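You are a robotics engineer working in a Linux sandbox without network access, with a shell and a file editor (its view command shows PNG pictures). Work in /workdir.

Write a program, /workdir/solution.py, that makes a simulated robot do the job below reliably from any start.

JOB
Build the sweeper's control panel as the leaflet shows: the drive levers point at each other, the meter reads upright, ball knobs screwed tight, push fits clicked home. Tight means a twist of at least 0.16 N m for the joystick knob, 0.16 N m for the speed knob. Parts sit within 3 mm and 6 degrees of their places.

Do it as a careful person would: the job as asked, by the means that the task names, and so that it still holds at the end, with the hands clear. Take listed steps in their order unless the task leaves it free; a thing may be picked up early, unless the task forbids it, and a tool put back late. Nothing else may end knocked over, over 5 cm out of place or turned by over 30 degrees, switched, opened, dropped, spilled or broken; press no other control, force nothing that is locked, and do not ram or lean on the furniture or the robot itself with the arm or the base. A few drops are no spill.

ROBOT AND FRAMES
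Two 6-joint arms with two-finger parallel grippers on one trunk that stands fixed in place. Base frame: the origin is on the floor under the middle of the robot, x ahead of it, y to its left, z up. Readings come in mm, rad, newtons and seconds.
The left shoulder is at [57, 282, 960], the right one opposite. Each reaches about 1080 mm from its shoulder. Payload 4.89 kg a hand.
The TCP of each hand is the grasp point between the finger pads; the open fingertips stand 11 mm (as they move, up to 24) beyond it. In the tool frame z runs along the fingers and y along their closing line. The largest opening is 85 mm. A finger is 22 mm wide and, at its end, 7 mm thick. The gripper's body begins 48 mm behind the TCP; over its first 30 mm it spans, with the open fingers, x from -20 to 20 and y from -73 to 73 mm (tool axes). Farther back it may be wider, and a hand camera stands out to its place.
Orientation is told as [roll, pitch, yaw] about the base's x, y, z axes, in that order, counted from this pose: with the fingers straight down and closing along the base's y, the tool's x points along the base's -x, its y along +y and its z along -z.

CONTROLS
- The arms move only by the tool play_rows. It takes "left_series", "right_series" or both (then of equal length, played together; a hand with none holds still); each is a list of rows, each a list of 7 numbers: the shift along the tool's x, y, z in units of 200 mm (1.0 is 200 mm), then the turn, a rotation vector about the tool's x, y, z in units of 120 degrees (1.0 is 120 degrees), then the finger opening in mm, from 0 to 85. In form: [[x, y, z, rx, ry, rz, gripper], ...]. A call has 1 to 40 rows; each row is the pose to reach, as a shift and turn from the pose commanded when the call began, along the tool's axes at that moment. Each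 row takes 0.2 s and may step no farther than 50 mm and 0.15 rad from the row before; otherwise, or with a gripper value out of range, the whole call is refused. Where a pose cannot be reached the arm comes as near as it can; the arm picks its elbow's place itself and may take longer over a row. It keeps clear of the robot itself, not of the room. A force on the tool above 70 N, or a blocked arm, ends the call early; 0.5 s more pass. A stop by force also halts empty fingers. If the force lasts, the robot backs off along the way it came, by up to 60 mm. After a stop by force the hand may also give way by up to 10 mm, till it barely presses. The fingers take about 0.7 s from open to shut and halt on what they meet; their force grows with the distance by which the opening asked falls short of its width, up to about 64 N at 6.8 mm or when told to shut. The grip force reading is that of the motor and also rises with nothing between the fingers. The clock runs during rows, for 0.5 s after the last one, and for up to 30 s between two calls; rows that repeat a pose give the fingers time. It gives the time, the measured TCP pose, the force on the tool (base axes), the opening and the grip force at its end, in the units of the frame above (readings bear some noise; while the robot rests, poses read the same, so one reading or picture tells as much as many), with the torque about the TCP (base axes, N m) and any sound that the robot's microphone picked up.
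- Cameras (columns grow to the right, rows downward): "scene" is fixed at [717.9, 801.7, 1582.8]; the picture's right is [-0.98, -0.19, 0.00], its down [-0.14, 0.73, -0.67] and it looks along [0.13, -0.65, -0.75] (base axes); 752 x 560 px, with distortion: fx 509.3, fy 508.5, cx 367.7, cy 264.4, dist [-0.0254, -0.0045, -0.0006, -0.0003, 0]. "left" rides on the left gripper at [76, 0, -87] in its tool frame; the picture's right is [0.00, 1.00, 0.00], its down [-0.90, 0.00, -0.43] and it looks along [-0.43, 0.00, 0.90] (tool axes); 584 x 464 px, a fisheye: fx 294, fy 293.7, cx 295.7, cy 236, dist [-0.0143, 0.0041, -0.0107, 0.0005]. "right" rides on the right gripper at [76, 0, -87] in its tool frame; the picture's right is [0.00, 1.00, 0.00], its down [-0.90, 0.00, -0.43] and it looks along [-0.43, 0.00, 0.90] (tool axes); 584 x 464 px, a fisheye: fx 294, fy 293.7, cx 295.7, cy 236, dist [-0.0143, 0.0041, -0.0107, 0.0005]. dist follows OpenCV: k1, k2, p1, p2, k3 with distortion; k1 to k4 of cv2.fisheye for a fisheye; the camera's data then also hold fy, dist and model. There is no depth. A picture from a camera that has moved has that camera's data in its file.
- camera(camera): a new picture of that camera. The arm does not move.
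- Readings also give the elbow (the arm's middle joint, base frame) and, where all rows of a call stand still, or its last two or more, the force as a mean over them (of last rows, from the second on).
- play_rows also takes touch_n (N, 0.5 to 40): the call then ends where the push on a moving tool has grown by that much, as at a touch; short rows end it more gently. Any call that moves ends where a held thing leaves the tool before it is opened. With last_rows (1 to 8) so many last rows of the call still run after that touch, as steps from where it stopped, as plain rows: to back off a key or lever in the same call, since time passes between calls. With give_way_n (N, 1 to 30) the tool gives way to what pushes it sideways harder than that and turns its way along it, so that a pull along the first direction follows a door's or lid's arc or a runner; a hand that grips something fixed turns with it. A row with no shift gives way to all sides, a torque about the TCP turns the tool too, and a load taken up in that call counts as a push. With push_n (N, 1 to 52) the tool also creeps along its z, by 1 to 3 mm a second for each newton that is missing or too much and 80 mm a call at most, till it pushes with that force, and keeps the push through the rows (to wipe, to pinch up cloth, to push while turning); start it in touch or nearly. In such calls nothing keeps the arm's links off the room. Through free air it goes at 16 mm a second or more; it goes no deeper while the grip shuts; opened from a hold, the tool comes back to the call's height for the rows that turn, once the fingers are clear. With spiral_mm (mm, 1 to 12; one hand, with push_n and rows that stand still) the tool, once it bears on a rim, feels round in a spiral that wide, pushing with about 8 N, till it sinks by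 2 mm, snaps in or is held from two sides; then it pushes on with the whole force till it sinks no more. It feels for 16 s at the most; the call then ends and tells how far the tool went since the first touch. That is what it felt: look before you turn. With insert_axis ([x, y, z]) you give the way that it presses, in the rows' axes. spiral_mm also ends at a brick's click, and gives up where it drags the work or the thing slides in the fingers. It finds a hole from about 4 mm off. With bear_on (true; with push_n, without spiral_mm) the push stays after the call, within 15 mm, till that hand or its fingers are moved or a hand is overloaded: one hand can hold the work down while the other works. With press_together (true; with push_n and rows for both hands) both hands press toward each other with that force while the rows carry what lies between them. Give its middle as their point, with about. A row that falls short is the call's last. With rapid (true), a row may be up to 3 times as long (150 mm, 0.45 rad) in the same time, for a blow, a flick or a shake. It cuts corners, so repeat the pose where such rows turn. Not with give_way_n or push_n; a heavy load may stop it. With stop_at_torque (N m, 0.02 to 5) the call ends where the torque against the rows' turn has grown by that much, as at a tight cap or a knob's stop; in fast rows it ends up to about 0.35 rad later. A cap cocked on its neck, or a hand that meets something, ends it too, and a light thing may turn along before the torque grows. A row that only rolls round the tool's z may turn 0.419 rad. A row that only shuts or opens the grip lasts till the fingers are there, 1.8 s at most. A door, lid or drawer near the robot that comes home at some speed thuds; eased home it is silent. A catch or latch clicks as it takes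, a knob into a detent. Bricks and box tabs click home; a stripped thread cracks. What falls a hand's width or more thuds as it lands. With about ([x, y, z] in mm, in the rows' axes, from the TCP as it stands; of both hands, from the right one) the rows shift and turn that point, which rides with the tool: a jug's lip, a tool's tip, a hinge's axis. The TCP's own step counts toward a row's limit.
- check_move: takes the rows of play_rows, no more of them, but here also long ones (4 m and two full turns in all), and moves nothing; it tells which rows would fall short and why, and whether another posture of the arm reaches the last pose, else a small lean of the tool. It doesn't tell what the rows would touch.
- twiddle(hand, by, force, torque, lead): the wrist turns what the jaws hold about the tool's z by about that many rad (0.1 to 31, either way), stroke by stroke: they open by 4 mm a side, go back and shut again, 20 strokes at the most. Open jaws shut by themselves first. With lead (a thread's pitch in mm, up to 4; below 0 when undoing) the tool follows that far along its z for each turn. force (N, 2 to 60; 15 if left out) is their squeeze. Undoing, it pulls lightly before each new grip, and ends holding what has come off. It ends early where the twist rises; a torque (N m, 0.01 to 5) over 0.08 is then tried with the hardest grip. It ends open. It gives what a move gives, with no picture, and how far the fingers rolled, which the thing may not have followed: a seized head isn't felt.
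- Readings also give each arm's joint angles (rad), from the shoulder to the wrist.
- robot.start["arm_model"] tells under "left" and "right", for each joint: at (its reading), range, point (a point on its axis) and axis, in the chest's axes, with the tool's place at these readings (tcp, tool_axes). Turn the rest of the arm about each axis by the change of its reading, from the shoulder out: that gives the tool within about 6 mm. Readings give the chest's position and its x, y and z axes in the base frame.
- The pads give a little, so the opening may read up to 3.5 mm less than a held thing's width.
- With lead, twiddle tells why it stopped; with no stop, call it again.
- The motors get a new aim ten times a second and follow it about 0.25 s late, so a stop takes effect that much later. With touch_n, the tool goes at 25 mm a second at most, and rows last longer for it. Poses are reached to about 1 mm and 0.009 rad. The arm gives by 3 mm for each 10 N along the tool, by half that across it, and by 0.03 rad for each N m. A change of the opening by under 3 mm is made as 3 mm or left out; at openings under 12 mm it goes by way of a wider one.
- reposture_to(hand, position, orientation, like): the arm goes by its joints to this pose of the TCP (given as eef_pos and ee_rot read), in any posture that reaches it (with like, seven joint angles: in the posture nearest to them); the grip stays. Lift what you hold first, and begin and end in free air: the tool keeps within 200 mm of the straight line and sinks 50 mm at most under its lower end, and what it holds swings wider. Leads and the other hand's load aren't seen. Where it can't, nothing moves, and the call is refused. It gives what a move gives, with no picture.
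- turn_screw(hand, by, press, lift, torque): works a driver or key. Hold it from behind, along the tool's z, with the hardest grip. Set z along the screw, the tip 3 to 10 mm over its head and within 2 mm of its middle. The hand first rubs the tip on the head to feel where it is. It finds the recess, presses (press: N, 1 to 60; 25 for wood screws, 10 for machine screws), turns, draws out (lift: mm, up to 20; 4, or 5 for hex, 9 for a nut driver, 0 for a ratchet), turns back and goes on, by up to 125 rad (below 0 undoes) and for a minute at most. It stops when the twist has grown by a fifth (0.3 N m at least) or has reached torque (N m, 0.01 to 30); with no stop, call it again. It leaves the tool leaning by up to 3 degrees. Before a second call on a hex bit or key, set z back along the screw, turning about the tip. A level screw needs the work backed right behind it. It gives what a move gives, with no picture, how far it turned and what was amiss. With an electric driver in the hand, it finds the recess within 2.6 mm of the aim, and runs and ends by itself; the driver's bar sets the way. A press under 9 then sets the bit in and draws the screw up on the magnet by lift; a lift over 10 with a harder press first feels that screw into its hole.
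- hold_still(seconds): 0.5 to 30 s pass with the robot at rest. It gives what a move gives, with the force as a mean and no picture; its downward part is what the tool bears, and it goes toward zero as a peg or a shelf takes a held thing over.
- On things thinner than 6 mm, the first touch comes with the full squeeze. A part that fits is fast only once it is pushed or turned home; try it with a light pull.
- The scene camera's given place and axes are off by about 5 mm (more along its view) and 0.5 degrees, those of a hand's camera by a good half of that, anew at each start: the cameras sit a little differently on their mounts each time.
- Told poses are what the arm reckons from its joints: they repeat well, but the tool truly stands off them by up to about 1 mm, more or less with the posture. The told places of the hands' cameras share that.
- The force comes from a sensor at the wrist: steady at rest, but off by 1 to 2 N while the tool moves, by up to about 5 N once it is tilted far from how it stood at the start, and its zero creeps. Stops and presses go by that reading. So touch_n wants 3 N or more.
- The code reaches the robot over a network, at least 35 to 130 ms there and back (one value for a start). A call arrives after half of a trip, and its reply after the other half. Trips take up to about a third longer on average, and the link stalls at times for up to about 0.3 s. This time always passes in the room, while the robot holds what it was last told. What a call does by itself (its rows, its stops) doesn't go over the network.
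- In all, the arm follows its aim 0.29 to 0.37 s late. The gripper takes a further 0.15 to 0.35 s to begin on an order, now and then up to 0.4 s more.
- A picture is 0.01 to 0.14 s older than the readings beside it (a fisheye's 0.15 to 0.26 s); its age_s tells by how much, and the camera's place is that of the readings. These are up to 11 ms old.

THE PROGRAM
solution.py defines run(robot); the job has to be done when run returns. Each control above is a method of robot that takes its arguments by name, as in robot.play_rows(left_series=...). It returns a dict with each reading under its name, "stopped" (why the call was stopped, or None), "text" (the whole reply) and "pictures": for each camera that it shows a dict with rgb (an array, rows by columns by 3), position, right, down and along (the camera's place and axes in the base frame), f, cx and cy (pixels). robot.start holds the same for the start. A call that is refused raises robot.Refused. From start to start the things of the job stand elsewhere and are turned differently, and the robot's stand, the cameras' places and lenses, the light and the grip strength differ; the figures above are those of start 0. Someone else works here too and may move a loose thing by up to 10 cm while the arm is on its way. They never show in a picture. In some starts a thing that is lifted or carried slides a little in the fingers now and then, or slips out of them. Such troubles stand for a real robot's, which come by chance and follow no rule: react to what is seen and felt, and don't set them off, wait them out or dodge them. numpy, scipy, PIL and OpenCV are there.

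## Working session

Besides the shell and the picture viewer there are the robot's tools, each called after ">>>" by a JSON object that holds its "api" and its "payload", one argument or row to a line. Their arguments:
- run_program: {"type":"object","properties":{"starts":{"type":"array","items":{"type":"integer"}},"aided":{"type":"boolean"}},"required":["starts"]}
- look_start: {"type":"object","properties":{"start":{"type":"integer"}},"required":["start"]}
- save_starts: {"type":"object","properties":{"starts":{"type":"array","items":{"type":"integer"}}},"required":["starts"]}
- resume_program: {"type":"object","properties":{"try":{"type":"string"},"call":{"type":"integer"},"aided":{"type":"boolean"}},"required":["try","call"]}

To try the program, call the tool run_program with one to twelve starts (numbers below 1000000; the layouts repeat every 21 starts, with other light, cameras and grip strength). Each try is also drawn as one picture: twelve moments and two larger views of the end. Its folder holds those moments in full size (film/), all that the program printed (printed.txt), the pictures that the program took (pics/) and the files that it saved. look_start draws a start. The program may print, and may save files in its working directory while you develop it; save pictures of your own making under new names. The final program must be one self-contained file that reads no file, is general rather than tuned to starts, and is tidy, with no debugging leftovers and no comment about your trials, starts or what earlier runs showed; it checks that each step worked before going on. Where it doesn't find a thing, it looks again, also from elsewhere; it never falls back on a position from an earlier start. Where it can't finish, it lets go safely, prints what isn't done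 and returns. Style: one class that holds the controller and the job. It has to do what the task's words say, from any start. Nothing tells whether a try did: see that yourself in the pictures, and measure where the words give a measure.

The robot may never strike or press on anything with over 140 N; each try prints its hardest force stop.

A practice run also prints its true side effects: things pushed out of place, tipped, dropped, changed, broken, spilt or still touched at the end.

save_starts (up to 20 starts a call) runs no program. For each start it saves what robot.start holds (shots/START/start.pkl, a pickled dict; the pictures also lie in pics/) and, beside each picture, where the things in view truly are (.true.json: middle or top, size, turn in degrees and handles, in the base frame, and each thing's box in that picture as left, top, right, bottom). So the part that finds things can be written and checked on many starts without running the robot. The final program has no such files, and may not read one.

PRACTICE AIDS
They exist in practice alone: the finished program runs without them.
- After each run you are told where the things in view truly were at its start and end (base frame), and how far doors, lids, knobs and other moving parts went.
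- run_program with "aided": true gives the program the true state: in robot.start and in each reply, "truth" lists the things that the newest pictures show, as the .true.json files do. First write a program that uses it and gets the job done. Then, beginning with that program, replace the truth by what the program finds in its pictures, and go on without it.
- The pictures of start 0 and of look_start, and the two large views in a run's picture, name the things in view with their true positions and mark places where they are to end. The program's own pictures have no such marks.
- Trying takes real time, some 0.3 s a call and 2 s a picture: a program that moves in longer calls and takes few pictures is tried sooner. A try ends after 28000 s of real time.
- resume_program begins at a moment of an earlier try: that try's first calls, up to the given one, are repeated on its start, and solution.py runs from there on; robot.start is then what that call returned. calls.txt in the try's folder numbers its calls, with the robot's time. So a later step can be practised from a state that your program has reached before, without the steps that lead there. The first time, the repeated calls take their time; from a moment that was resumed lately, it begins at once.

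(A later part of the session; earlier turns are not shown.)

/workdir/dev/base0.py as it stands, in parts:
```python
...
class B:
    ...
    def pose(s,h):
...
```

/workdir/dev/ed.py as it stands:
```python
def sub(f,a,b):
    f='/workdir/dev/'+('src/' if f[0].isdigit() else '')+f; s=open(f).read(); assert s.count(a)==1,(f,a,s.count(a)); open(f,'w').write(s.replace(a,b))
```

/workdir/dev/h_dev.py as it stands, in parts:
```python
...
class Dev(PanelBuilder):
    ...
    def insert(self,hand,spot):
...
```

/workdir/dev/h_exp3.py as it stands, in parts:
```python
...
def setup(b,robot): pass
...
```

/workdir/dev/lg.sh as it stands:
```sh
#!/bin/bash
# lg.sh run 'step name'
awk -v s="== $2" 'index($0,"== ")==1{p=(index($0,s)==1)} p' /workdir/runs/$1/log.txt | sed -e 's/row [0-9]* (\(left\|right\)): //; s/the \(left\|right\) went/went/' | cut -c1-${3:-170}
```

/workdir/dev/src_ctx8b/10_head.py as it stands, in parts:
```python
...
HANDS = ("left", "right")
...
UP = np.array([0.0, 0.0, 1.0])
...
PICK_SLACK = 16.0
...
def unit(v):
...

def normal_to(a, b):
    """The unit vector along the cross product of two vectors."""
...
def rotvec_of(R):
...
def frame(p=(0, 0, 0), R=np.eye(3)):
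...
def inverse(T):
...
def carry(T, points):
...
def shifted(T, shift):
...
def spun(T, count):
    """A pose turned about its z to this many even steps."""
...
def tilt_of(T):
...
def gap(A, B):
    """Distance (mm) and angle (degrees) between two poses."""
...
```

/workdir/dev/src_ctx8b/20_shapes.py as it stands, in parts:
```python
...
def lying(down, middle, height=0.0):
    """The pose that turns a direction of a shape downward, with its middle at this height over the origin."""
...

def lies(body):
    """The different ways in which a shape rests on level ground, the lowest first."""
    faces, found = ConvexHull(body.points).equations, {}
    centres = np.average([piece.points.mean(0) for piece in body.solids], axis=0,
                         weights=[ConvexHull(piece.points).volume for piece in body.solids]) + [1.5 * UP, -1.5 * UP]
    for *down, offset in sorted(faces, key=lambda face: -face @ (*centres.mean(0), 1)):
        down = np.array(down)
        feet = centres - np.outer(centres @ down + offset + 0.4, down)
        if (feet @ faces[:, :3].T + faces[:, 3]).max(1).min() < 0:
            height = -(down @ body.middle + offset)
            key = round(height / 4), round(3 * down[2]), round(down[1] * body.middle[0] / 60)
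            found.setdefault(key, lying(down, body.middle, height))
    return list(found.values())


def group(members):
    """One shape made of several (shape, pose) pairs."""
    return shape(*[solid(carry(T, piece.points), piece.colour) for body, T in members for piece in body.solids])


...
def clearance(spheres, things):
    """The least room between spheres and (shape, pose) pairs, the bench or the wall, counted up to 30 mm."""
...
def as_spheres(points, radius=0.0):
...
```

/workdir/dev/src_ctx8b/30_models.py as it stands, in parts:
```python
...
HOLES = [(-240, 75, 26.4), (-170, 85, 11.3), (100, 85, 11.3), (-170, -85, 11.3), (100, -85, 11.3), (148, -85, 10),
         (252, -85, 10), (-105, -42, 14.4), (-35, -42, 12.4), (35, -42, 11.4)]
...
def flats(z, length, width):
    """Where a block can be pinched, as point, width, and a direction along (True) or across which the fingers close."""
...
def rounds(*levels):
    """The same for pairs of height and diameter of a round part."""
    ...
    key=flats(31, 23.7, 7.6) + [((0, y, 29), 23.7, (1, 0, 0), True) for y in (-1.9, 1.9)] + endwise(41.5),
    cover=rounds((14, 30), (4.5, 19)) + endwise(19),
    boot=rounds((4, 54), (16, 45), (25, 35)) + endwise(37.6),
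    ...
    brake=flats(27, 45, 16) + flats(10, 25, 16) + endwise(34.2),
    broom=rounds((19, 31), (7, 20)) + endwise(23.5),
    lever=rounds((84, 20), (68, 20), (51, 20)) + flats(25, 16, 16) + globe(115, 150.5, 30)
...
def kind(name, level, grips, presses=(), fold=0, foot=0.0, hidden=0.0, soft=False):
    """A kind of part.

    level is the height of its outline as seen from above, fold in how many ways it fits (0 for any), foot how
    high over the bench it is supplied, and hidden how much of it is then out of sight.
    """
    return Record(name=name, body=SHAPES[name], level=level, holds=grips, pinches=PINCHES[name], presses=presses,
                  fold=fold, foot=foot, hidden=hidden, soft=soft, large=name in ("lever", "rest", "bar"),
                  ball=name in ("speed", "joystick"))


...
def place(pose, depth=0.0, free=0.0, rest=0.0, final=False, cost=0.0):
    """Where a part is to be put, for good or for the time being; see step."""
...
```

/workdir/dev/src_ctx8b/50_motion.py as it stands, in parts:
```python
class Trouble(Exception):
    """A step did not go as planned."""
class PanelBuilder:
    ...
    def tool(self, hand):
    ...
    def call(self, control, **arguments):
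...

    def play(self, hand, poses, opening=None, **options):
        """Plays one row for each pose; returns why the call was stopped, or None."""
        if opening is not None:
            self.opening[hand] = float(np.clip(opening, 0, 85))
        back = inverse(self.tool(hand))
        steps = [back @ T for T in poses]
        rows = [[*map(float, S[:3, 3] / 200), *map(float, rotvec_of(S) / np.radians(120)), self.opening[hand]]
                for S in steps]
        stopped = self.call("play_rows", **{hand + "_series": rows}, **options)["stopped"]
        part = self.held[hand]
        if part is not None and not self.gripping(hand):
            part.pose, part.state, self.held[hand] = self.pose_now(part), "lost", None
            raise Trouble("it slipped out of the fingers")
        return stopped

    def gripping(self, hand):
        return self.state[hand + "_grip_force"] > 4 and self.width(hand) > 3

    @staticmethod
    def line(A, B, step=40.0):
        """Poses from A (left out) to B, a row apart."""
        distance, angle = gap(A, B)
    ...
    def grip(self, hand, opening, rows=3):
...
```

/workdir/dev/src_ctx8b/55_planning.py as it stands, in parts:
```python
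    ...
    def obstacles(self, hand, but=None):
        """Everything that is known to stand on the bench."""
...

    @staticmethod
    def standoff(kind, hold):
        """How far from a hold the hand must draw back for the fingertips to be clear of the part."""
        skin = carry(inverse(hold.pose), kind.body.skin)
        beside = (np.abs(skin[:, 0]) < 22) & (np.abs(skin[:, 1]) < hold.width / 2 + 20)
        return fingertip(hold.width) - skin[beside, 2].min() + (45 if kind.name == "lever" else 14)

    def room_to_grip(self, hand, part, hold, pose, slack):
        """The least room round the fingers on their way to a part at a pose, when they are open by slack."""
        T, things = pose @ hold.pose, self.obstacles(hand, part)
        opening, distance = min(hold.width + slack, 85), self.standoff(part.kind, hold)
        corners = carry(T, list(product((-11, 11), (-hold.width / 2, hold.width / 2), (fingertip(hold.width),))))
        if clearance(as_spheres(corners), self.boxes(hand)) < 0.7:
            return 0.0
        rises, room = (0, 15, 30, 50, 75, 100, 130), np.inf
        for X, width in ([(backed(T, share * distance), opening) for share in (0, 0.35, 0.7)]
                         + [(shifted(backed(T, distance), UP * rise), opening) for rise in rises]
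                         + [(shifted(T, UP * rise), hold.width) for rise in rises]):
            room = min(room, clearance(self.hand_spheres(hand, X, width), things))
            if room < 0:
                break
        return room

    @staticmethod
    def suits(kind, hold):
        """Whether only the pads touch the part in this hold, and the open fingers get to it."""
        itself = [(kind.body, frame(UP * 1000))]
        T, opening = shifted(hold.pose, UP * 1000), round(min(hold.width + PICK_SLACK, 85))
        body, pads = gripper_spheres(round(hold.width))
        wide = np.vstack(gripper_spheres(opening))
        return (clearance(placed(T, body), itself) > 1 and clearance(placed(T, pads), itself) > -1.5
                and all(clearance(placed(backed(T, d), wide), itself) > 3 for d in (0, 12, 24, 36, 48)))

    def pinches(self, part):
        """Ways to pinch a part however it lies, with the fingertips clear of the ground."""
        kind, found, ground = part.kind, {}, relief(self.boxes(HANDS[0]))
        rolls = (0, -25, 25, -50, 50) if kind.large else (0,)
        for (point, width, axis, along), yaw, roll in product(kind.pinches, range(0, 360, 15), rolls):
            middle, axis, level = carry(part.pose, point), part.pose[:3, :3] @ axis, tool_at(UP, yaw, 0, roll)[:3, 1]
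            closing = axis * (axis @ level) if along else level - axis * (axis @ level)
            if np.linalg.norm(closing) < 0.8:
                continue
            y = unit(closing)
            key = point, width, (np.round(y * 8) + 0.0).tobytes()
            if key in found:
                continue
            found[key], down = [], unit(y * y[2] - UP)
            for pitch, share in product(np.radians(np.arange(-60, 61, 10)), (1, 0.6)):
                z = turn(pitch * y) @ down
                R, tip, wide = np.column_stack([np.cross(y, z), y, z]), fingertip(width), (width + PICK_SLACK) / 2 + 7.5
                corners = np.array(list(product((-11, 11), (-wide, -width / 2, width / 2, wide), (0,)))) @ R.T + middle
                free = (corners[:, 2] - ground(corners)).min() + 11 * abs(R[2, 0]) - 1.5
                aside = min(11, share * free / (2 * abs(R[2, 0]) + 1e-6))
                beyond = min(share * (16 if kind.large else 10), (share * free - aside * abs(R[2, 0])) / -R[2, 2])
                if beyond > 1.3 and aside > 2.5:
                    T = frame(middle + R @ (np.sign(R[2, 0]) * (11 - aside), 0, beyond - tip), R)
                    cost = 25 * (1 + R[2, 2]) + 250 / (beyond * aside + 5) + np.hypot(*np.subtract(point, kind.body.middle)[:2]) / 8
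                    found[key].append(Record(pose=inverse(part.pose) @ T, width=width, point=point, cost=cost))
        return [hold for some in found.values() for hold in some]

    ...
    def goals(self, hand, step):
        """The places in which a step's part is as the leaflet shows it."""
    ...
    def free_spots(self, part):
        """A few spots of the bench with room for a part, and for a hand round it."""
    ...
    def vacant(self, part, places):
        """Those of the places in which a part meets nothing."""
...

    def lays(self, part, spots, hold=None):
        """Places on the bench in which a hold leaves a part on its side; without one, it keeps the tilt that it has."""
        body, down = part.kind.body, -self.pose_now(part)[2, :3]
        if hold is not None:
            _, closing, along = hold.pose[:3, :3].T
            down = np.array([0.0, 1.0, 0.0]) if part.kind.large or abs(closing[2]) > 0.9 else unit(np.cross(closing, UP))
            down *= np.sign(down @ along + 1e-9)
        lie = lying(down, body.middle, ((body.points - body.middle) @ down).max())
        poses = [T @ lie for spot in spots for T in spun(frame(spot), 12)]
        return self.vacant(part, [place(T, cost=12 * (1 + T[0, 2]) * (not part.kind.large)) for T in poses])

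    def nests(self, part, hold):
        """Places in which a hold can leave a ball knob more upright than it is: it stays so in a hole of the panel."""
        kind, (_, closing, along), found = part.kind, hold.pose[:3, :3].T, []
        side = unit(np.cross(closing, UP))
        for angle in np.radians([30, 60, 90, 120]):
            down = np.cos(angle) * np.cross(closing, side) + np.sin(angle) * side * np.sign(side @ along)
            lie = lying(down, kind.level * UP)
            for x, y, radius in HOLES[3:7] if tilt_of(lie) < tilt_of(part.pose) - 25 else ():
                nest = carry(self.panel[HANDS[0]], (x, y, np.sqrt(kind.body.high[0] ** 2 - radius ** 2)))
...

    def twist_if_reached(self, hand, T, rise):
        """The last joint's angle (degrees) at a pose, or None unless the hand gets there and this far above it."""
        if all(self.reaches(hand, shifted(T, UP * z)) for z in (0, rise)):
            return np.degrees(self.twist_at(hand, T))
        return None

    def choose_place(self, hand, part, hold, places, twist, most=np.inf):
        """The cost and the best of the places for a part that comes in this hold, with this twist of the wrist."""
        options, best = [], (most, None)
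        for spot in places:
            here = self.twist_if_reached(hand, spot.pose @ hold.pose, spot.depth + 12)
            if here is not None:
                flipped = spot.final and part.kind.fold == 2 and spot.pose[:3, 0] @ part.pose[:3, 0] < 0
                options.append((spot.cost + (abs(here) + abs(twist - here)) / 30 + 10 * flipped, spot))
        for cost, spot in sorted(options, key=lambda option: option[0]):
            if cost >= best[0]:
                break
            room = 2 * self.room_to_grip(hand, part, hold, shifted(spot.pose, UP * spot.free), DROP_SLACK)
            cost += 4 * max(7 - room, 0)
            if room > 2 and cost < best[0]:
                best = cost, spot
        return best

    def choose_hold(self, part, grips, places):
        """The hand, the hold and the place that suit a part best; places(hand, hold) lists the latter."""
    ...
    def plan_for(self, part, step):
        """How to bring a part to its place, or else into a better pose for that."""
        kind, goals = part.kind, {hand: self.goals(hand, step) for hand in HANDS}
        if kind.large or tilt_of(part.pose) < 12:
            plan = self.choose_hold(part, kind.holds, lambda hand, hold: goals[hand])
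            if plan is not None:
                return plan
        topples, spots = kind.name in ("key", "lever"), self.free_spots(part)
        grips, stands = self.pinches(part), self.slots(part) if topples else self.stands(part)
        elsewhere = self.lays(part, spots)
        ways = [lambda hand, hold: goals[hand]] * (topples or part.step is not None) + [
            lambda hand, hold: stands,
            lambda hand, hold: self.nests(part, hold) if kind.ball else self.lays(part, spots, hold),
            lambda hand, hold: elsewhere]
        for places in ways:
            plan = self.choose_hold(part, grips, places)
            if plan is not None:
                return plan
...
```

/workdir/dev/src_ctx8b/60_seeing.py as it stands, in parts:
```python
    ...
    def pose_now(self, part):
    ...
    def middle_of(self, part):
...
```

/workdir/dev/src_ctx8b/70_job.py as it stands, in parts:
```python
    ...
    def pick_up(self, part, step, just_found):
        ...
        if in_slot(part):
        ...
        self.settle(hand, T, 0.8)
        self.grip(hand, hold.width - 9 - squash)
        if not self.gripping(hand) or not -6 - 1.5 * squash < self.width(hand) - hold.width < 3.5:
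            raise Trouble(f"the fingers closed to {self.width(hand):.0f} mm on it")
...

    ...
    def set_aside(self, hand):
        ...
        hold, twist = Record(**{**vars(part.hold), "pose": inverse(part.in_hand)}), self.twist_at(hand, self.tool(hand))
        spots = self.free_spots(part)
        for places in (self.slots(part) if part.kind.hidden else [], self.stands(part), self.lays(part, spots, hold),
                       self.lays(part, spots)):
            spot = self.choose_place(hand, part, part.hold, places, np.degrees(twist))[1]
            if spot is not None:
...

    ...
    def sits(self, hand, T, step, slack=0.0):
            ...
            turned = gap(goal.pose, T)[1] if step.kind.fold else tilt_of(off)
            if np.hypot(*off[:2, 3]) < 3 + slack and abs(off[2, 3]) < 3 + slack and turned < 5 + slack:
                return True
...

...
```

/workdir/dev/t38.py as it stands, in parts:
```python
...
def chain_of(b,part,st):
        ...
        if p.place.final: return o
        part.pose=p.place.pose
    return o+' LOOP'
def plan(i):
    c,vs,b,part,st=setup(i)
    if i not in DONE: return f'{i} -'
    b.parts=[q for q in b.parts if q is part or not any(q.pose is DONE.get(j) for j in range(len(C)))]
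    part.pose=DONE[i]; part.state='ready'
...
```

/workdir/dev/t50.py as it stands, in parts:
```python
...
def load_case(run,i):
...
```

```bash
cd /workdir/dev; ./lg.sh 023_start26 'back grab' 230 | grep -v lying | head -40;  ./lg.sh 023_start26 'front grab' 230 | grep -v lying | head -40; grep -h -A3 "== joystick boot" ../runs/0{19,20}*/log.txt | head -0; for r in ../runs/0{19,20,23}*; do ./lg.sh $(basename $r) 'joystick boot' | grep inhand | head -1 | cut -d']' -f2; done
```

```text
== back grab bar 463 1442
 plan right part [1029.9 -219.7 756 -92.1 0 ] tool [1025 -269.5 882.8] z [3.4 -0.1 -9.4] w20 pt(50, 0, 118.7) -> GOAL [897.3 61.2 763 -89.2 0 ] depth 27 cost 22 cpu 1.2
 measure v93 d=[0.5 0.7 0 0.6 -0.4 -0.2] n229 s 0.91 a 0.96 
 [472 1466s] play [929.5 -77.4 1027.4] F [0.7 0.2 2.3] w 37.2 g 0.1 heard: thud
 TROUBLE advance Trouble('it slipped out of the fingers')
 seek 474
 found [967.5 -139.1 786.6 100.1 90 ]
 plan right part [967.5 -139.1 786.6 100.1 90 ] tool [1030.9 -264.9 810.4] z [3.4 0.6 -9.4] w20 pt(-135, 0, 42) -> via [804 -487.7 760.5 60 90 ] depth 0.0 cost 49 cpu 2.9
 measure v97 d=[0.3 -0 1.6 0 0.2 0 ] n180 s 0.85 a 0.87 
 TROUBLE advance Trouble('there is no free way for the right hand')
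 TROUBLE set_aside Trouble('there is no free way for the right hand')
 [489 1528s] play touch=4 [1033.1 -264.7 809.9] F [1.1 -0.1 3.3] w 21.3 g 48.4 touch
 seek 493
 found [964.2 -140.3 787 -78.1 90.2]
 plan right part [964.2 -140.3 787 -78.1 90.2] tool [1030.9 -264.2 810.4] z [3.3 0.7 -9.4] w20 pt(135, 0, 42) -> via [804 -487.7 760.5 -120 90 ] depth 0.0 cost 46 cpu 4.5
 measure v101 d=[0 -0 0.7 -0 0 0 ] n186 s 0.85 a 0.85 
 TROUBLE advance Trouble('there is no free way for the right hand')
 TROUBLE set_aside Trouble('there is no free way for the right hand')
 [507 1587s] play touch=4 [1031.2 -263.8 811.2] F [0.6 -0.5 1.3] w 21.3 g 49.8 touch
 plan right part [1099.8 -222.3 756 -92.1 0 ] tool [1088.6 -296.9 886.6] z [5.7 -0.2 -8.2] w20 pt(75, 0, 118.7) -> GOAL [897.3 61.2 763 -89.2 0 ] depth 27 cost 39 cpu 2.0
 measure v102 d=[-0.5 0.6 0 0.3 -0.1 -0.5] n221 s 0.91 a 0.97 
 inhand v103 d=[0.2 0.6 -0 -0.1 -0 0 ] n139 s 0.88 w 21.3 tilt 35 views 1
 [521 1619s] play touch=5 [-0.3 0.3 1.1 0.2 0.2 0.1] F [1 0.2 1.5] w 21.3 g 46.0 touch
 [522 1620s] play touch=8 [-0.2 0.4 0.8 0.4 0.2 0.1] F [0.7 -0.1 2 ] w 21.3 g 46.4 touch
 [523 1622s] play [-0.7 0.1 -0.5 0.4 0.3 0.1] F [-5.2 -1.2 11 ] w 21.3 g 46.0 heard: snap
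 push (46, 1.0) 11
== front grab bar 526 1627
 seek 526
 found [963.7 -140.1 787.1 102.4 90.3]
 plan right part [963.7 -140.1 787.1 102.4 90.3] tool [1031.4 -263.5 810.4] z [3.3 0.7 -9.4] w20 pt(-135, 0, 42) -> via [804 -487.7 760.5 60 90 ] depth 0.0 cost 45 cpu 2.7
 measure v107 d=[0.3 0 0.1 0 -0.2 0 ] n189 s 0.83 a 0.93 
 [539 1686s] play [770.3 -624.3 803.3] F [1.1 1.1 1.3] w 11.1 g 0.0 heard: thud | the held thing left the tool
 TROUBLE advance Trouble('it slipped out of the fingers')
 seek 541
 found [765.4 -477.9 760.4 -110.2 89.8]
 plan right part [765.4 -477.9 760.4 -110.2 89.8] tool [882 -377 782.1] z [-3.2 1.2 -9.4] w20 pt(-135, 0, 70) -> via [860 -520 750 -90 0] depth 0.0 cost 28 cpu 5.6
 measure v111 d=[0 -0 -0 -0 -0.1 0 ] n255 s 0.87 a 0.99 
 inhand v112 d=[-1.1 1.3 -1.9 -1.1 0.7 0.8] n133 s 0.85 w 21.3 tilt 70 views 1
 [556 1754s] play touch=3.5 [-0.4 -0.1 0.2 -0.2 -0.1 0.2] F [1.3 0.7 1.2] w 21.3 g 49.7 touch
 plan right part [860 -520 750 -90 0] tool [860 -520 877.3] z [0 0 -10] w20 pt(0, 0, 118.7) -> GOAL [727.4 58.8 763 -89.2 0 ] depth 27 cost 7 cpu 0.6
 measure v113 d=[-0.3 0.3 0 -0.4 0.1 0.3] n291 s 0.94 a 0.98 
 inhand v114 d=[1 0.7 -0.3 0 -0.3 0 ] n146 s 0.98 w 21.3 tilt 0 views 1
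 [572 1790s] play touch=5 [0.7 -0.1 -0 -0 -0.1 0.1] F [-0.1 0 -1.7] w 21.3 g 49.2 touch
 [573 1792s] play touch=8 [0.8 -0.2 -0 -0 -0.1 0.2] F [-0.1 0 -0.4] w 21.3 g 49.3 touch
 [575 1794s] play [1.1 -0.4 -1.2 0.1 -0.1 0.1] F [-5 -2.4 20.8] w 21.3 g 49.4 heard: snap
 push (46, 1.0) 21
 n84 s 0.31 w 41.9 tilt 0 views 1
 n89 s 0.31 w 41.4 tilt 1 views 1
 n82 s 0.23 w 41.1 tilt 0 views 1
 n86 s 0.26 w 41.7 tilt 1 views 1
 n87 s 0.23 w 41.7 tilt 0 views 1
 n86 s 0.31 w 42.4 tilt 0 views 1
 n80 s 0.26 w 40.8 tilt 0 views 1
 n85 s 0.28 w 40.8 tilt 0 views 1
 n81 s 0.45 w 41.6 tilt 29 views 1
 n92 s 0.29 w 42.4 tilt 0 views 1
```

```bash
cd /workdir/dev; export OMP_NUM_THREADS=1 OPENBLAS_NUM_THREADS=1; cat > /tmp/e.py <<'E'
import sys; sys.path.insert(0,'/workdir/dev')
from ed import sub
sub('20_shapes.py','''def lies(body):
    """The different ways in which a shape rests on level ground, the lowest first."""
    faces, found = ConvexHull(body.points).equations, {}
    centres = np.average([piece.points.mean(0) for piece in body.solids], axis=0,
                         weights=[ConvexHull(piece.points).volume for piece in body.solids]) + [1.5 * UP, -1.5 * UP]
''','''def centre_of(body):
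    return np.average([piece.points.mean(0) for piece in body.solids], axis=0,
                      weights=[ConvexHull(piece.points).volume for piece in body.solids])


def lies(body):
    """The different ways in which a shape rests on level ground, the lowest first."""
    faces, found = ConvexHull(body.points).equations, {}
    centres = centre_of(body) + [1.5 * UP, -1.5 * UP]
''')
sub('20_shapes.py','''def group(members):''','''def leaning(side, degrees):
    """The direction of a shape that points downward when it leans to one of its sides."""
    return np.sin(np.radians(degrees)) * side - np.cos(np.radians(degrees)) * UP


def tilts_at_rest(body, side):
    """For each whole degree by which a shape leans to one side, the tilt at which it comes to rest from there."""
    heights = ((body.points - centre_of(body)) @ leaning(side, np.arange(181)[:, None]).T).max(0)
    ends = np.arange(181)
    for _ in range(180):
        near = (ends[:, None] + (0, -1, 1)).clip(0, 180)
        ends = near[np.arange(181), heights[near].argmin(1)]
    return ends


def group(members):''')
sub('55_planning.py','''    def lays(self, part, spots, hold=None):
        """Places on the bench in which a hold leaves a part on its side; without one, it keeps the tilt that it has."""
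        body, down = part.kind.body, -self.pose_now(part)[2, :3]
        if hold is not None:
            _, closing, along = hold.pose[:3, :3].T
            down = np.array([0.0, 1.0, 0.0]) if part.kind.large or abs(closing[2]) > 0.9 else unit(np.cross(closing, UP))
            down *= np.sign(down @ along + 1e-9)
        lie = lying(down, body.middle, ((body.points - body.middle) @ down).max())
        poses = [T @ lie for spot in spots for T in spun(frame(spot), 12)]
        return self.vacant(part, [place(T, cost=12 * (1 + T[0, 2]) * (not part.kind.large)) for T in poses])

    def nests(self, part, hold):
        """Places in which a hold can leave a ball knob more upright than it is: it stays so in a hole of the panel."""
        kind, (_, closing, along), found = part.kind, hold.pose[:3, :3].T, []
        side = unit(np.cross(closing, UP))
        for angle in np.radians([30, 60, 90, 120]):
            down = np.cos(angle) * np.cross(closing, side) + np.sin(angle) * side * np.sign(side @ along)
            lie = lying(down, kind.level * UP)
''','''    @staticmethod
    def lays(part, spots, down, cost=0.0):
        """Places in which a part is let go just over the bench, with this direction of it downward."""
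        body = part.kind.body
        lie = lying(down, body.middle, ((body.points - body.middle) @ down).max())
        poses = [T @ lie for spot in spots for T in spun(frame(spot), 12)]
        return [place(T, free=5, cost=cost + 12 * (1 + T[0, 2]) * (not part.kind.large)) for T in poses]

    def flat_lays(self, part, spots, hold):
        """Places in which a hold leaves a flat part lying on its side."""
        return self.lays(part, spots, np.array([0, np.sign(hold.pose[1, 2] + 1e-9), 0]))

    def leans(self, part, spots, hold):
        """Places in which a hold can leave a part so that it comes to rest more upright than it is."""
        _, closing, along = hold.pose[:3, :3].T
        side = unit(np.cross(closing, UP) + 1e-6)
        side *= np.sign(side @ along + 1e-9)
        ends, found = tilts_at_rest(part.kind.body, side), []
        for angle in 10, 20, 30, 45, 60, 75, 90:
            down, end = leaning(side, angle), ends[angle + 10]
            if end < tilt_of(part.pose) - 25 and down @ along > 0.35:
                found += self.lays(part, spots, down, end / 2 + abs(angle - end) / 3)
        return found

    def nests(self, part, hold):
        """Places in which a hold can leave a ball knob more upright than it is: it stays so in a hole of the panel."""
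        kind, (_, closing, along), found = part.kind, hold.pose[:3, :3].T, []
        side = unit(np.cross(closing, UP))
        for angle in np.radians([30, 60, 90, 120]):
            down = np.cos(angle) * np.cross(closing, side) + np.sin(angle) * side * np.sign(side @ along)
            lie = lying(down, kind.level * UP)
''')
E
python /tmp/e.py; grep -n "vacant\|lays(" src/*.py; cat dv.py | head -70
```

```text
src/55_planning.py:150:    def vacant(self, part, places):
src/55_planning.py:159:        return self.vacant(part, [place(T, part.kind.hidden) for other in self.parts if other.kind is part.kind
src/55_planning.py:164:        return self.vacant(part, [place(T) for spot in self.free_spots(part) for T in spun(frame(spot), 12)])
src/55_planning.py:167:    def lays(part, spots, down, cost=0.0):
src/55_planning.py:174:    def flat_lays(self, part, spots, hold):
src/55_planning.py:176:        return self.lays(part, spots, np.array([0, np.sign(hold.pose[1, 2] + 1e-9), 0]))
src/55_planning.py:187:                found += self.lays(part, spots, down, end / 2 + abs(angle - end) / 3)
src/55_planning.py:254:        elsewhere = self.lays(part, spots)
src/55_planning.py:257:            lambda hand, hold: self.nests(part, hold) if kind.ball else self.lays(part, spots, hold),
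src/70_job.py:124:        for places in (self.slots(part) if part.kind.hidden else [], self.stands(part), self.lays(part, spots, hold),
src/70_job.py:125:                       self.lays(part, spots)):
import sys,pickle,glob,time; sys.path.insert(0,'/workdir')
exec(''.join(open(f).read() for f in sorted(glob.glob('/workdir/dev/src/*.py'))))
from geo0 import save,load,loadpng,rays
np.set_printoptions(precision=2,suppress=True,linewidth=200)
BA=np.array([[-0.24,0.14,1.26,-0.16,0.06,-0.46],[-0.9,-0.19,1.73,0.35,-0.01,-0.34]])
_st=pickle.load(open('/workdir/shots/0/start.pkl','rb'))
def told(p): return frame(p['position'],np.column_stack([p['right'],p['down'],p['along']]))
MOUNT=inverse(PanelBuilder(Record(start=_st)).tool('left'))@told(_st['pictures']['left'])
def V0(n,run='005_start0',w=85):
    f=glob.glob(f'/workdir/runs/{run}/{n:03d}_*.pkl')[0]; p=load(f); r='right' in f
    return make_view(p,told(p)@inverse(MOUNT),w,BA[int(r)],np.array([150,145,143.]) if r else np.array([125,120,118.]))
def draw(view,body,T,size=300,blind=None,half=None,reach=2):
    c=in_pixels(view,carry(T,body.middle)); px=in_pixels(view,carry(T,body.points))
    h=half or max(np.abs(px-c).max()*1.15,15); k=size/(2*h)
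    M=np.array([[-k,0,k*c[0]+size/2],[0,-k,k*c[1]+size/2]])
    im=cv2.warpAffine((255*np.clip(view.rgb*.6,0,1)**.6).astype(np.uint8),M,(size,size),flags=cv2.INTER_CUBIC)
    e=outline(view,body,T,view.blind if blind is None else blind)
    if len(e.points):
        t,n,ok=find_edges(view,e,T,reach)
        for q,o in zip(in_pixels(view,carry(T,e.points)),ok): cv2.circle(im,tuple(np.round((M@[*q,1])*4).astype(int)),4,(0,255,0) if o else (255,0,255),-1,shift=2)
    return im
def sheet(ims,cols=6,f='/tmp/m.png'):
    ims=list(ims)
    while len(ims)%cols: ims.append(ims[0]*0)
    save(f,np.vstack([np.hstack(ims[i:i+cols]) for i in range(0,len(ims),cols)]))
def show(T): return np.r_[T[:3,3],np.degrees(yaw_of(T)),tilt_of(T)].round(2)
def label(im,t): cv2.putText(im,t,(3,15),0,.5,(255,255,0),1); return im

def sidev(v,T,x0,x1,z0,z1,k=4,step=10,gain=1.0):
    u,z=np.meshgrid(np.arange(x0,x1,1/k),np.arange(z1,z0,-1/k))
    im=(255*np.clip(sample(v.rgb,in_pixels(v,carry(T,np.stack([u,0*u,z],-1))))*gain,0,1)**.5).astype(np.uint8)
    im=np.ascontiguousarray(im)
    for a in range(int(np.ceil(x0/step))*step,int(x1),step):
        for b in range(int(np.ceil(z0/step))*step,int(z1),step):
            cv2.drawMarker(im,(int((a-x0)*k),int((z1-b)*k)),(255,0,0) if a%50==0 and b%50==0 else (0,255,255),0,5 if a%50==0 and b%50==0 else 2)
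    return im

_D={}
def D8(n):
    if n not in _D:
        d=pickle.load(open(f'/workdir/runs/008_start{n}/data.pkl','rb')); c=pickle.load(open('/workdir/dev/cal008.pkl','rb'))[n]
        vs=[make_view(v['pic'],v['tool'],85,c[v['hand']][0],c[v['hand']][1]) for v in d['views']]
        tr={}
        for v in d['views']:
            for t in v['truth']: tr[(t['name'],round(t['centre'][0]/8),round(t['centre'][1]/8))]=t
        T=[]
        for t in tr.values():
            if not any(o['name']==t['name'] and np.hypot(*np.subtract(o['centre'],t['centre'])[:2])<10 for o in T): T.append(t)
        _D[n]=Record(views=vs,truth=T,panel={h:c[h][2] for h in HANDS},start=d['start'])
    return _D[n]
NAMES={'light switch':'light','battery meter':'meter','horn button':'horn','key switch':'lock','power outlet':'outlet','ignition key':'key','outlet cover':'cover','joystick boot':'boot','lever seal':'seal','speed knob':'speed','joystick knob':'joystick','brake handle':'brake','broom knob':'broom','drive lever':'lever','hand rest':'rest','grab bar':'bar'}
def true_pose(t):
    k=NAMES.get(t['name']); T=upright(*t['centre'][:2],t['foot_top_z'][0],np.radians(t['yaw']))
    if k=='lever': T=T@frame((-60,0,0.3),turn([0,np.radians(2),0]))
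    return k,T
def refine_shape(make,p0,obs,iters=5,names=None,sig=3.0):
    """obs: list of [views,T,freedom,blinds]"""
    p=np.array(p0,float)
    for it in range(iters):
        body=make(*p); alts=[make(*(p+d)) for d in np.eye(len(p))*0.3]
        H=np.eye(len(p))/sig**2; g=(p-np.array(p0))/sig**2; sup=[]
        for o in obs:
            vs,T,fr,bl=o
            f=fit_pose(vs,body,T,fr,(4,2) if it else (8,4,2),bl); o[1]=T=f.pose; sup.append(f.support)
            if f.support<0.3: continue
            Js,Jp,E=[],[],[]
            for v,b in zip(vs,bl or [v.blind for v in vs]):
                e=outline(v,body,T,b,1.5)
                if len(e.points)<5: continue
                tg,nm,ok=find_edges(v,e,T,3); at=in_pixels(v,carry(T,e.points))
```

```bash
cd /workdir/dev; export OMP_NUM_THREADS=1 OPENBLAS_NUM_THREADS=1; python - <<'E'
import re
f='/workdir/dev/src/55_planning.py'; s=open(f).read()
a=s.index('    def vacant(self'); b=s.index('    def twist_if_reached')
s=s[:a]+'''    def vacant(self, part, spot):
        """Whether a part meets nothing in a place."""
        others = [(other.kind.body, other.pose) for other in self.parts if other is not part and other.state != "lost"]
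        skin = as_spheres(carry(spot.pose, part.kind.body.skin) + 12 * UP)
        return clearance(skin, others if spot.depth else self.obstacles(HANDS[0], part)) > 9

    def slots(self, part):
        """The places in which a part stands in the rack or the block that it came in."""
        return [place(T, part.kind.hidden) for other in self.parts if other.kind is part.kind
                for T in spun(other.slot, 4 if part.kind.name == "lever" else 2)]

    @staticmethod
    def lays(part, spots, down, cost=0.0):
        """Places in which a part is let go just over the bench, with this direction of it downward."""
        body = part.kind.body
        lie = lying(down, body.middle, ((body.points - body.middle) @ down).max())
        poses = [T @ lie for spot in spots for T in spun(frame(spot), 12)]
        return [place(T, free=5, cost=cost + 12 * (1 + T[0, 2]) * (not part.kind.large)) for T in poses]

    def flat_lays(self, part, spots, hold):
        """Places in which a hold leaves a flat part lying on its side."""
        return self.lays(part, spots, np.array([0, np.sign(hold.pose[1, 2] + 1e-9), 0]))

    def leans(self, part, spots, hold):
        """Places in which a hold can leave a part so that it comes to rest more upright than it is."""
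        (_, closing, along), found = hold.pose[:3, :3].T, []
        if abs(closing[2]) < 0.5:
            side = normal_to(closing, UP) * np.sign(normal_to(closing, UP) @ along + 1e-9)
            ends = tilts_at_rest(part.kind.body, side)
            for angle in 10, 20, 30, 45, 60, 75, 90:
                down, end = leaning(side, angle), ends[angle + 10]
                if end < tilt_of(part.pose) - 25 and down @ along > 0.35:
                    found += self.lays(part, spots, down, end / 2 + abs(angle - end) / 3)
        return found

    def nests(self, part, hold):
        """Places in which a hold can leave a ball knob more upright than it is: it stays so in a hole of the panel."""
        kind, (_, closing, along), found = part.kind, hold.pose[:3, :3].T, []
        side = normal_to(closing, UP)
        for angle in np.radians([30, 60, 90, 120]):
            down = np.cos(angle) * np.cross(closing, side) + np.sin(angle) * side * np.sign(side @ along)
            lie = lying(down, kind.level * UP)
            for x, y, radius in HOLES[3:7] if tilt_of(lie) < tilt_of(part.pose) - 25 else ():
                nest = carry(self.panel[HANDS[0]], (x, y, np.sqrt(kind.body.high[0] ** 2 - radius ** 2)))
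                found += [place(T @ lie, 8, cost=tilt_of(lie) / 2 + 8 * (T @ lie)[0, 2]) for T in spun(frame(nest), 8)]
        return found

    def ways_down(self, part):
        """Functions that list for a hold where a part can be left for the time being: upright, turned, or as it is."""
        kind, spots = part.kind, self.free_spots(part)
        stands = self.slots(part) if kind.topples else [place(T) for spot in spots for T in spun(frame(spot), 12)]
        elsewhere = self.lays(part, spots, -self.pose_now(part)[2, :3])
        turned = partial(self.nests, part) if kind.ball else partial(self.flat_lays if kind.hidden else self.leans, part, spots)
        return [lambda hand, hold: stands, lambda hand, hold: turned(hold), lambda hand, hold: elsewhere]

'''+s[b:]
a=s.index('        topples, spots = kind.name'); b=s.index('            plan = self.choose_hold(part, grips, places)')
s=s[:a]+'''        grips = self.pinches(part)
        for places in [lambda hand, hold: goals[hand]] * (kind.topples or part.step is not None) + self.ways_down(part):
'''+s[b:]
s=s.replace('''            if room > 2 and cost < best[0]:
                best = cost, spot''','''            if room > 2 and cost < best[0] and (spot.final or self.vacant(part, spot)):
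                best = cost, spot''')
open(f,'w').write(s)
import sys; sys.path.insert(0,'/workdir/dev')
from ed import sub
sub('30_models.py','''                  ball=name in ("speed", "joystick"))''','''                  ball=name in ("speed", "joystick"), topples=name in ("key", "lever"))''')
sub('70_job.py','''        spots = self.free_spots(part)
        for places in (self.slots(part) if part.kind.hidden else [], self.stands(part), self.lays(part, spots, hold),
                       self.lays(part, spots)):
            spot = self.choose_place(hand, part, part.hold, places, np.degrees(twist))[1]''','''        for places in self.ways_down(part):
            spot = self.choose_place(hand, part, part.hold, places(hand, hold), np.degrees(twist))[1]''')
sub('50_motion.py','''    def play(self, hand, poses, opening=None, **options):
        """Plays one row for each pose; returns why the call was stopped, or None."""
        if opening is not None:
            self.opening[hand] = float(np.clip(opening, 0, 85))
        back = inverse(self.tool(hand))
        steps = [back @ T for T in poses]
        rows = [[*map(float, S[:3, 3] / 200), *map(float, rotvec_of(S) / np.radians(120)), self.opening[hand]]
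                for S in steps]
        stopped = self.call("play_rows", **{hand + "_series": rows}, **options)["stopped"]
        part = self.held[hand]
        if part is not None and not self.gripping(hand):
            part.pose, part.state, self.held[hand] = self.pose_now(part), "lost", None
            raise Trouble("it slipped out of the fingers")
        return stopped
''','''    def play(self, hand, poses, opening=None, **options):
        """Plays one row for each pose; returns why the call was stopped, or None.

        Where a held part seems to have left but has only given way, the rest of the rows is played.
        """
        if opening is not None:
            self.opening[hand] = float(np.clip(opening, 0, 85))
        for _ in range(4):
            steps = [inverse(self.tool(hand)) @ T for T in poses]
            rows = [[*map(float, S[:3, 3] / 200), *map(float, rotvec_of(S) / np.radians(120)), self.opening[hand]]
                    for S in steps]
            stopped = self.call("play_rows", **{hand + "_series": rows}, **options)["stopped"]
            part = self.held[hand]
            if part is not None and not self.gripping(hand):
                part.pose, part.state, self.held[hand] = self.pose_now(part), "lost", None
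                raise Trouble("it slipped out of the fingers")
            if "left the tool" not in (stopped or ""):
                break
            poses = poses[np.argmin([np.dot(gap(self.tool(hand), T), (1, 4)) for T in poses]):]
        return stopped
''')
sub('70_job.py','''        self.grip(hand, hold.width - 9 - squash)
        if not''','''        self.grip(hand, hold.width - 9 - squash, 3 + squash)
        if not''')
sub('70_job.py','''abs(off[2, 3]) < 3 + slack and''','''-6 < off[2, 3] < 3 + slack and''')
E
sed -i 's/kind=.goal. if p.place.final else .lay. if tilt_of(p.place.pose)>5/kind="goal" if p.place.final else f"lay{tilt_of(p.place.pose):.0f}" if tilt_of(p.place.pose)>5/' t38.py
python - <<'E'
import sys; sys.path.insert(0,'/workdir/dev')
from ed import sub
sub('t38.py','''        part.pose=p.place.pose
''','''        part.pose=p.place.pose
        if not (part.kind.hidden or part.kind.ball) and tilt_of(part.pose)>5:
            d=-part.pose[2,:3]; sd=unit(d*[1,1,0]+1e-9); e=tilts_at_rest(part.kind.body,sd)[round(tilt_of(part.pose))]; d2=leaning(sd,e); o+=f'={e}'
            R=part.pose[:3,:3]@Rotation.align_vectors([d],[d2])[0].as_matrix(); m=carry(part.pose,part.kind.body.middle); m[2]=750+((part.kind.body.points-part.kind.body.middle)@d2).max()
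            part.pose=frame(m-R@part.kind.body.middle,R)
''')
E
time python t49.py 023_25:5,9 023_31:13,9 023_30:3
```

```text
023_start25:5 cover [ 737. -529.  760.] t180 NONE 10s
023_start25:9 cover [ 681. -440.  760.] t180 lay90*(r 40>50 c79)26s=90 lay20*(r 20>50 c22)=0 goal(r 0>0 c1)
023_start31:13 broom [1014. -484.  762.] t180 lay90*(r 40>50 c99)=90 stand*(r 40>50 c34) goal(r 0>0 c1)
023_start31:9 brake [1016. -427.  758.] t89 lay89*(r 30>30 c50)=90 stand*(r 40>50 c25) goal(r 25>25 c30)
023_start30:3 boot [ 796. -388.  769.] t119 lay45*(r 32>45 c31)22s=0 goal(r 0>0 c13)
real	0m49.399s
user	1m18.830s
sys	0m0.389s
```

```bash
cd /workdir/dev; export OMP_NUM_THREADS=1 OPENBLAS_NUM_THREADS=1; cat > t52.py <<'E'
from t50 import *
b,part,st=load_case('023_start25',5); h='right'; m=b.middle_of(part)
print([(q.kind.name,(b.middle_of(q)-m).round()) for q in b.parts if np.linalg.norm(b.middle_of(q)-m)<130])
from collections import Counter
c=Counter()
for hold in b.pinches(part):
    T=part.pose@hold.pose
    r=b.room_to_grip(h,part,hold,part.pose,PICK_SLACK)
    c[(hold.width,round((180-tilt_of(T))/10)*10,b.twist_if_reached(h,T,10) is not None,r>2,b.suits(part.kind,hold))]+=1
for k in sorted(c): print(k,c[k])
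E
python t52.py
```

```text
[('boot', array([ 47., -35.,   9.])), ('cover', array([0., 0., 0.]))]
(19, 0, True, np.True_, np.False_) 12
(19, 10, True, np.False_, np.False_) 16
(19, 10, True, np.True_, np.False_) 16
(19, 20, False, np.False_, False) 1
(19, 20, False, np.True_, False) 1
(19, 20, True, np.False_, np.False_) 25
(19, 20, True, np.True_, np.False_) 17
(19, 30, False, np.False_, False) 2
(19, 30, False, np.True_, False) 2
(19, 30, True, np.False_, np.False_) 34
(19, 30, True, np.True_, np.False_) 14
(19, 40, False, np.False_, np.False_) 3
(19, 40, False, np.True_, False) 1
(19, 40, True, np.False_, np.False_) 41
(19, 40, True, np.True_, False) 7
(19, 50, False, np.False_, np.False_) 20
(19, 50, False, np.True_, False) 2
(19, 50, True, np.False_, np.False_) 32
(19, 50, True, np.True_, False) 2
(19, 60, False, np.False_, np.False_) 39
(19, 60, False, np.True_, False) 1
(19, 60, True, np.False_, np.False_) 16
(30, 0, True, np.False_, False) 12
(30, 0, True, np.True_, False) 4
(30, 10, True, np.False_, False) 10
(30, 10, True, np.True_, False) 6
(30, 20, True, np.False_, False) 12
(30, 20, True, np.True_, False) 4
(30, 30, True, np.False_, False) 14
(30, 30, True, np.True_, False) 2
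(30, 40, True, np.False_, True) 16
(30, 50, False, np.False_, True) 6
(30, 50, True, np.False_, True) 14
```

```bash
cd /workdir/dev; export OMP_NUM_THREADS=1 OPENBLAS_NUM_THREADS=1; python - <<'E'
import sys; sys.path.insert(0,'/workdir/dev')
from ed import sub
sub('55_planning.py','''        itself = [(kind.body, frame(UP * 1000))]
        T, opening = shifted(hold.pose, UP * 1000), round''','''        itself = [(kind.body, frame(UP * 2000))]
        T, opening = shifted(hold.pose, UP * 2000), round''')
sub('30_models.py','rounds((14, 30), (4.5, 19))','rounds((14, 30), (2.5, 19))')
sub('30_models.py','rounds((19, 31), (7, 20))','rounds((19, 31), (5, 20))')
E
time python t49.py 023_25:5,9 023_31:13,9 023_30:3; (time timeout 550 python t38.py) 2>&1 | tail -5
```

```text
023_start25:5 cover [ 737. -529.  760.] t180 lay90*(r 40>50 c83)=90 lay20*(r 20>50 c22)=0 goal(r 0>0 c1)
023_start25:9 cover [ 681. -440.  760.] t180 lay90*(r 40>50 c79)27s=90 lay20*(r 20>50 c22)=0 goal(r 0>0 c1)
023_start31:13 broom [1014. -484.  762.] t180 lay90*(r 50>40 c62)=90 stand*(r 30>60 c16) goal(r 0>0 c1)
023_start31:9 brake [1016. -427.  758.] t89 lay89*(r 30>30 c50)=90 stand*(r 40>50 c25) goal(r 25>25 c30)
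023_start30:3 boot [ 796. -388.  769.] t119 lay45*(r 32>45 c31)22s=0 goal(r 0>0 c13)
0 horn t80 stand*(r 31>50 c19) goal(r 0>0 c1) | 1 lock t45 stand*(l 2>45 c8) goal(l 0>0 c8) | 2 seal t0 goal(l 0>0 c8) | 3 - | 4 lever t92 slot*(l 10>82 c19)46s goal(l 2>0 c17) | 5 lever t43 goal(l 43>0 c25) | 6 bar t94 lay90*(r 10>14 c33) stand*(r 20>70 c34) goal(r 0>0 c8) | 7 horn t1 goal(r 1>0 c3) | 8 lock t180 lay90*(r 40>50 c52)35s=81 stand*(r 30>51 c10) goal(r 0>0 c2) | 9 outlet t82 lay30*(r 2>52 c32)=0 goal(r 0>0 c1) | 10 speed t0 goal(r 0>0 c4) | 11 joystick t150 lay90*(r 20>49 c52) stand*(r 60>30 c22) goal(r 0>0 c0) | 12 lever t90 slot*(l 19>73 c10)32s goal(l 7>5 c26) | 13 horn t79 stand*(r 30>49 c13) goal(r 0>0 c1) | 14 lock t1 goal(r 1>0 c4) | 15 seal t0 goal(l 0>0 c7) | 16 seal t0 goal(l 0>0 c7) | 17 speed t0 goal(r 0>0 c1) | 18 brake t89 lay89*(l 0>0 c7)=90 stand*(l 30>60 c30) goal(l 0>0 c6) | 19 bar t90 lay90*(r 30>30 c42) stand*(r 20>70 c32) goal(r 0>0 c5) | 20 horn t0 goal(r 0>0 c1) | 21 lock t80 stand*(r 30>50 c14) goal(r 0>0 c0) | 22 outlet t39 stand*(l 1>39 c7) goal(r 4>4 c4) | 23 seal t0 goal(l 0>0 c6) | 24 speed t0 goal(r 6>6 c12) | 25 joystick t150 lay90*(r 30>39 c56) lay39*(r 10>50 c22)24s stand*(r 0>39 c4) goal(r 0>0 c1) | 26 broom t68 stand*(r 20>48 c10) goal(r 0>0 c1) | 27 lever t89 lay90*(l 10>21 c17)14s goal*(r 20>70 c18) | 28 bar t116 lay90*(r 10>28 c25)27s stand*(r 20>70 c34) goal(r 0>0 c8) | 29 light t1 goal(l 1>0 c3) | 30 lock t69 stand*(l 20>49 c10) goal(l 0>0 c2) | 31 cover t59 stand*(r 6>58 c11) goal(r 0>0 c0) | 32 seal t0 goal(l 0>0 c9) | 33 speed t0 goal(r 0>0 c4) | 34 joystick t150 lay90*(r 20>42 c43)12s lay31*(r 10>50 c18)22s stand*(r 0>31 c4) goal(r 0>0 c0) | 35 brake t61 stand*(l 10>51 c8) goal(l 0>0 c6) | 36 bar t79 lay90*(r 11>7 c31) stand*(r 20>70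 c38) goal(r 10>10 c8) | 37 bar t104 lay90*(r 29>23 c26) stand*(r 20>70 c38) goal(r 0>0 c5) | 38 horn t0 goal(r 0>0 c1) | 39 lock t81 NONE 0s | 40 seal t0 goal(l 8>8 c14) | 41 speed t0 goal(r 6>6 c13) | 42 joystick t156 lay90*(r 20>47 c51)18s lay30*(r 20>40 c22)18s stand*(r 10>22 c6) goal(r 0>0 c0) | 43 bar t119 NONE 3s | 44 light t85 stand*(l 30>55 c22) goal(l 0>0 c5) | 45 lock t45 stand*(l 1>45 c8) goal(l 0>0 c6) | 46 seal t0 goal(l 0>0 c8) | 47 speed t0 goal(r 0>0 c4) | 48 joystick t0 goal(r 0>0 c21) | 49 lever t69 goal*(l 3>71 c10)

real	3m28.725s
user	6m32.511s
sys	0m0.811s
real	0m50.831s
user	1m22.175s
sys	0m0.295s
```

```bash
cd /workdir/dev; export OMP_NUM_THREADS=1 OPENBLAS_NUM_THREADS=1; cat > t52.py <<'E'
from t38 import *
c,vs,b,part,st=setup(39); part.pose=DONE[39]; part.state='ready'; h='left'; m=b.middle_of(part)
P=b.panel[h]; print(m,carry(inverse(P),m),(inverse(P)@part.pose)[:3,2],[(q.kind.name,(b.middle_of(q)-m).round()) for q in b.parts if np.linalg.norm(b.middle_of(q)-m)<100])
from collections import Counter
c=Counter()
for hold in b.pinches(part):
    T=part.pose@hold.pose
    r=b.room_to_grip(h,part,hold,part.pose,PICK_SLACK)
    print(hold.width,round(180-tilt_of(T)),(inverse(P)@T)[:3,1].round(1),b.twist_if_reached(h,T,10) is not None,round(r,1),b.suits(part.kind,hold))
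E
python t52.py | head -40
```

```text
[719.78 -98.63 764.08] [ 126.68 -138.74  -25.92] [-0.8  -0.57  0.16] [('lock', array([0., 0., 0.]))]
```

```bash
cd /workdir/dev; export OMP_NUM_THREADS=1 OPENBLAS_NUM_THREADS=1; python - <<'E'
import sys; sys.path.insert(0,'/workdir/dev')
from ed import sub
sub('55_planning.py','''    def pinches(self, part):
        """Ways to pinch a part however it lies, with the fingertips clear of the ground."""
''','''    @staticmethod
    def spans(part):
        """Where a part can be pinched across its outline as it lies; see flats."""
        body, found = part.kind.body, []
        for T in spun(np.eye(4), 24)[:12]:
            axis = T[:3, 0] @ part.pose[:3, :3]
            extent = (body.points - body.middle) @ axis
            if np.ptp(extent) < 85 - PICK_SLACK:
                found.append((tuple(body.middle + axis * (extent.min() + extent.max()) / 2), np.ptp(extent), axis, True))
        return found

    def pinches(self, part, where):
        """Ways to pinch a part however it lies, with the fingertips clear of the ground."""
''')
sub('55_planning.py','product(kind.pinches, range(0, 360, 15), rolls)','product(where, range(0, 360, 15), rolls)')
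sub('55_planning.py','''        grips = self.pinches(part)
        for places in [lambda hand, hold: goals[hand]] * (kind.topples or part.step is not None) + self.ways_down(part):
            plan = self.choose_hold(part, grips, places)
''','''        ways = [lambda hand, hold: goals[hand]] * (kind.topples or part.step is not None) + self.ways_down(part)
        firm, rough = self.pinches(part, kind.pinches), self.pinches(part, self.spans(part))
        for grips, places in [*product([firm], ways), (rough, ways[-1])]:
            plan = self.choose_hold(part, grips, places)
''')
E
time python t38.py 39 0; python build.py h_dev.py h_exp3.py; python mock.py 3
```

```text
39 lock t81 lay81*(r 10>10 c8)=81 stand*(r 30>51 c10) goal(r 0>0 c1) | 0 horn t80 stand*(r 31>50 c19) goal(r 0>0 c1)
done outlet:p0T!p0 bar:sidep0T!p0 bar:sidep0T!p0R
3 sim 689 cpu 42
real	0m5.687s
user	0m8.858s
sys	0m0.217s
```

```bash
cd /workdir/runs; for f in */log.txt; do awk -v f=${f%%/*} '/^== /{s=$2" "$3} /not where it was/{print f, s}' $f; done | uniq | tr '\n' ';'; ls 023_start26 | grep -v '^v[0-9]'; python3 -c "import pyflakes" ; python3 -c "import vulture"; python3 -c "import pycodestyle"
```

```text
013_start37 key switch;013_start37 front grab;013_start38 light switch;013_start38 front grab;013_start43 key switch;013_start43 front grab;013_start44 horn button;013_start44 ignition key;013_start44 front grab;016_start42 ignition key;016_start49 left seal;016_start63 back grab;017_start52 left seal;017_start52 front grab;017_start56 left seal;017_start56 front grab;019_start39 speed knob;019_start43 horn button;019_start44 speed knob;021_start21 right drive;021_start21 hand rest;021_start22 hand rest;021_start23 joystick boot;021_start23 back grab;021_start24 meter 52;021_start24 key switch;021_start24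 back grab;023_start29 joystick knob;calls.txt
film
film.png
fits.pkl
log.txt
pics
printed.txt
solution.pyTraceback (most recent call last):
  File "<string>", line 1, in <module>
    import pyflakes
ModuleNotFoundError: No module named 'pyflakes'
Traceback (most recent call last):
  File "<string>", line 1, in <module>
    import vulture
ModuleNotFoundError: No module named 'vulture'
Traceback (most recent call last):
  File "<string>", line 1, in <module>
    import pycodestyle
ModuleNotFoundError: No module named 'pycodestyle'
```

```bash
cd /workdir/runs; for f in 0{19,20,23}*/log.txt; do awk -v f=${f%%/*} '/^== /{s=$2" "$3} /^ panel d=/{ if ($NF<0.5) print f, s, $0}' $f; done | cut -c1-120 | head -40; cat 0{19,20,23}*/log.txt | grep -c '^ panel d='; cat 0{19,20,23}*/log.txt | grep -c '^ inhand'
```

```text
19
226
```

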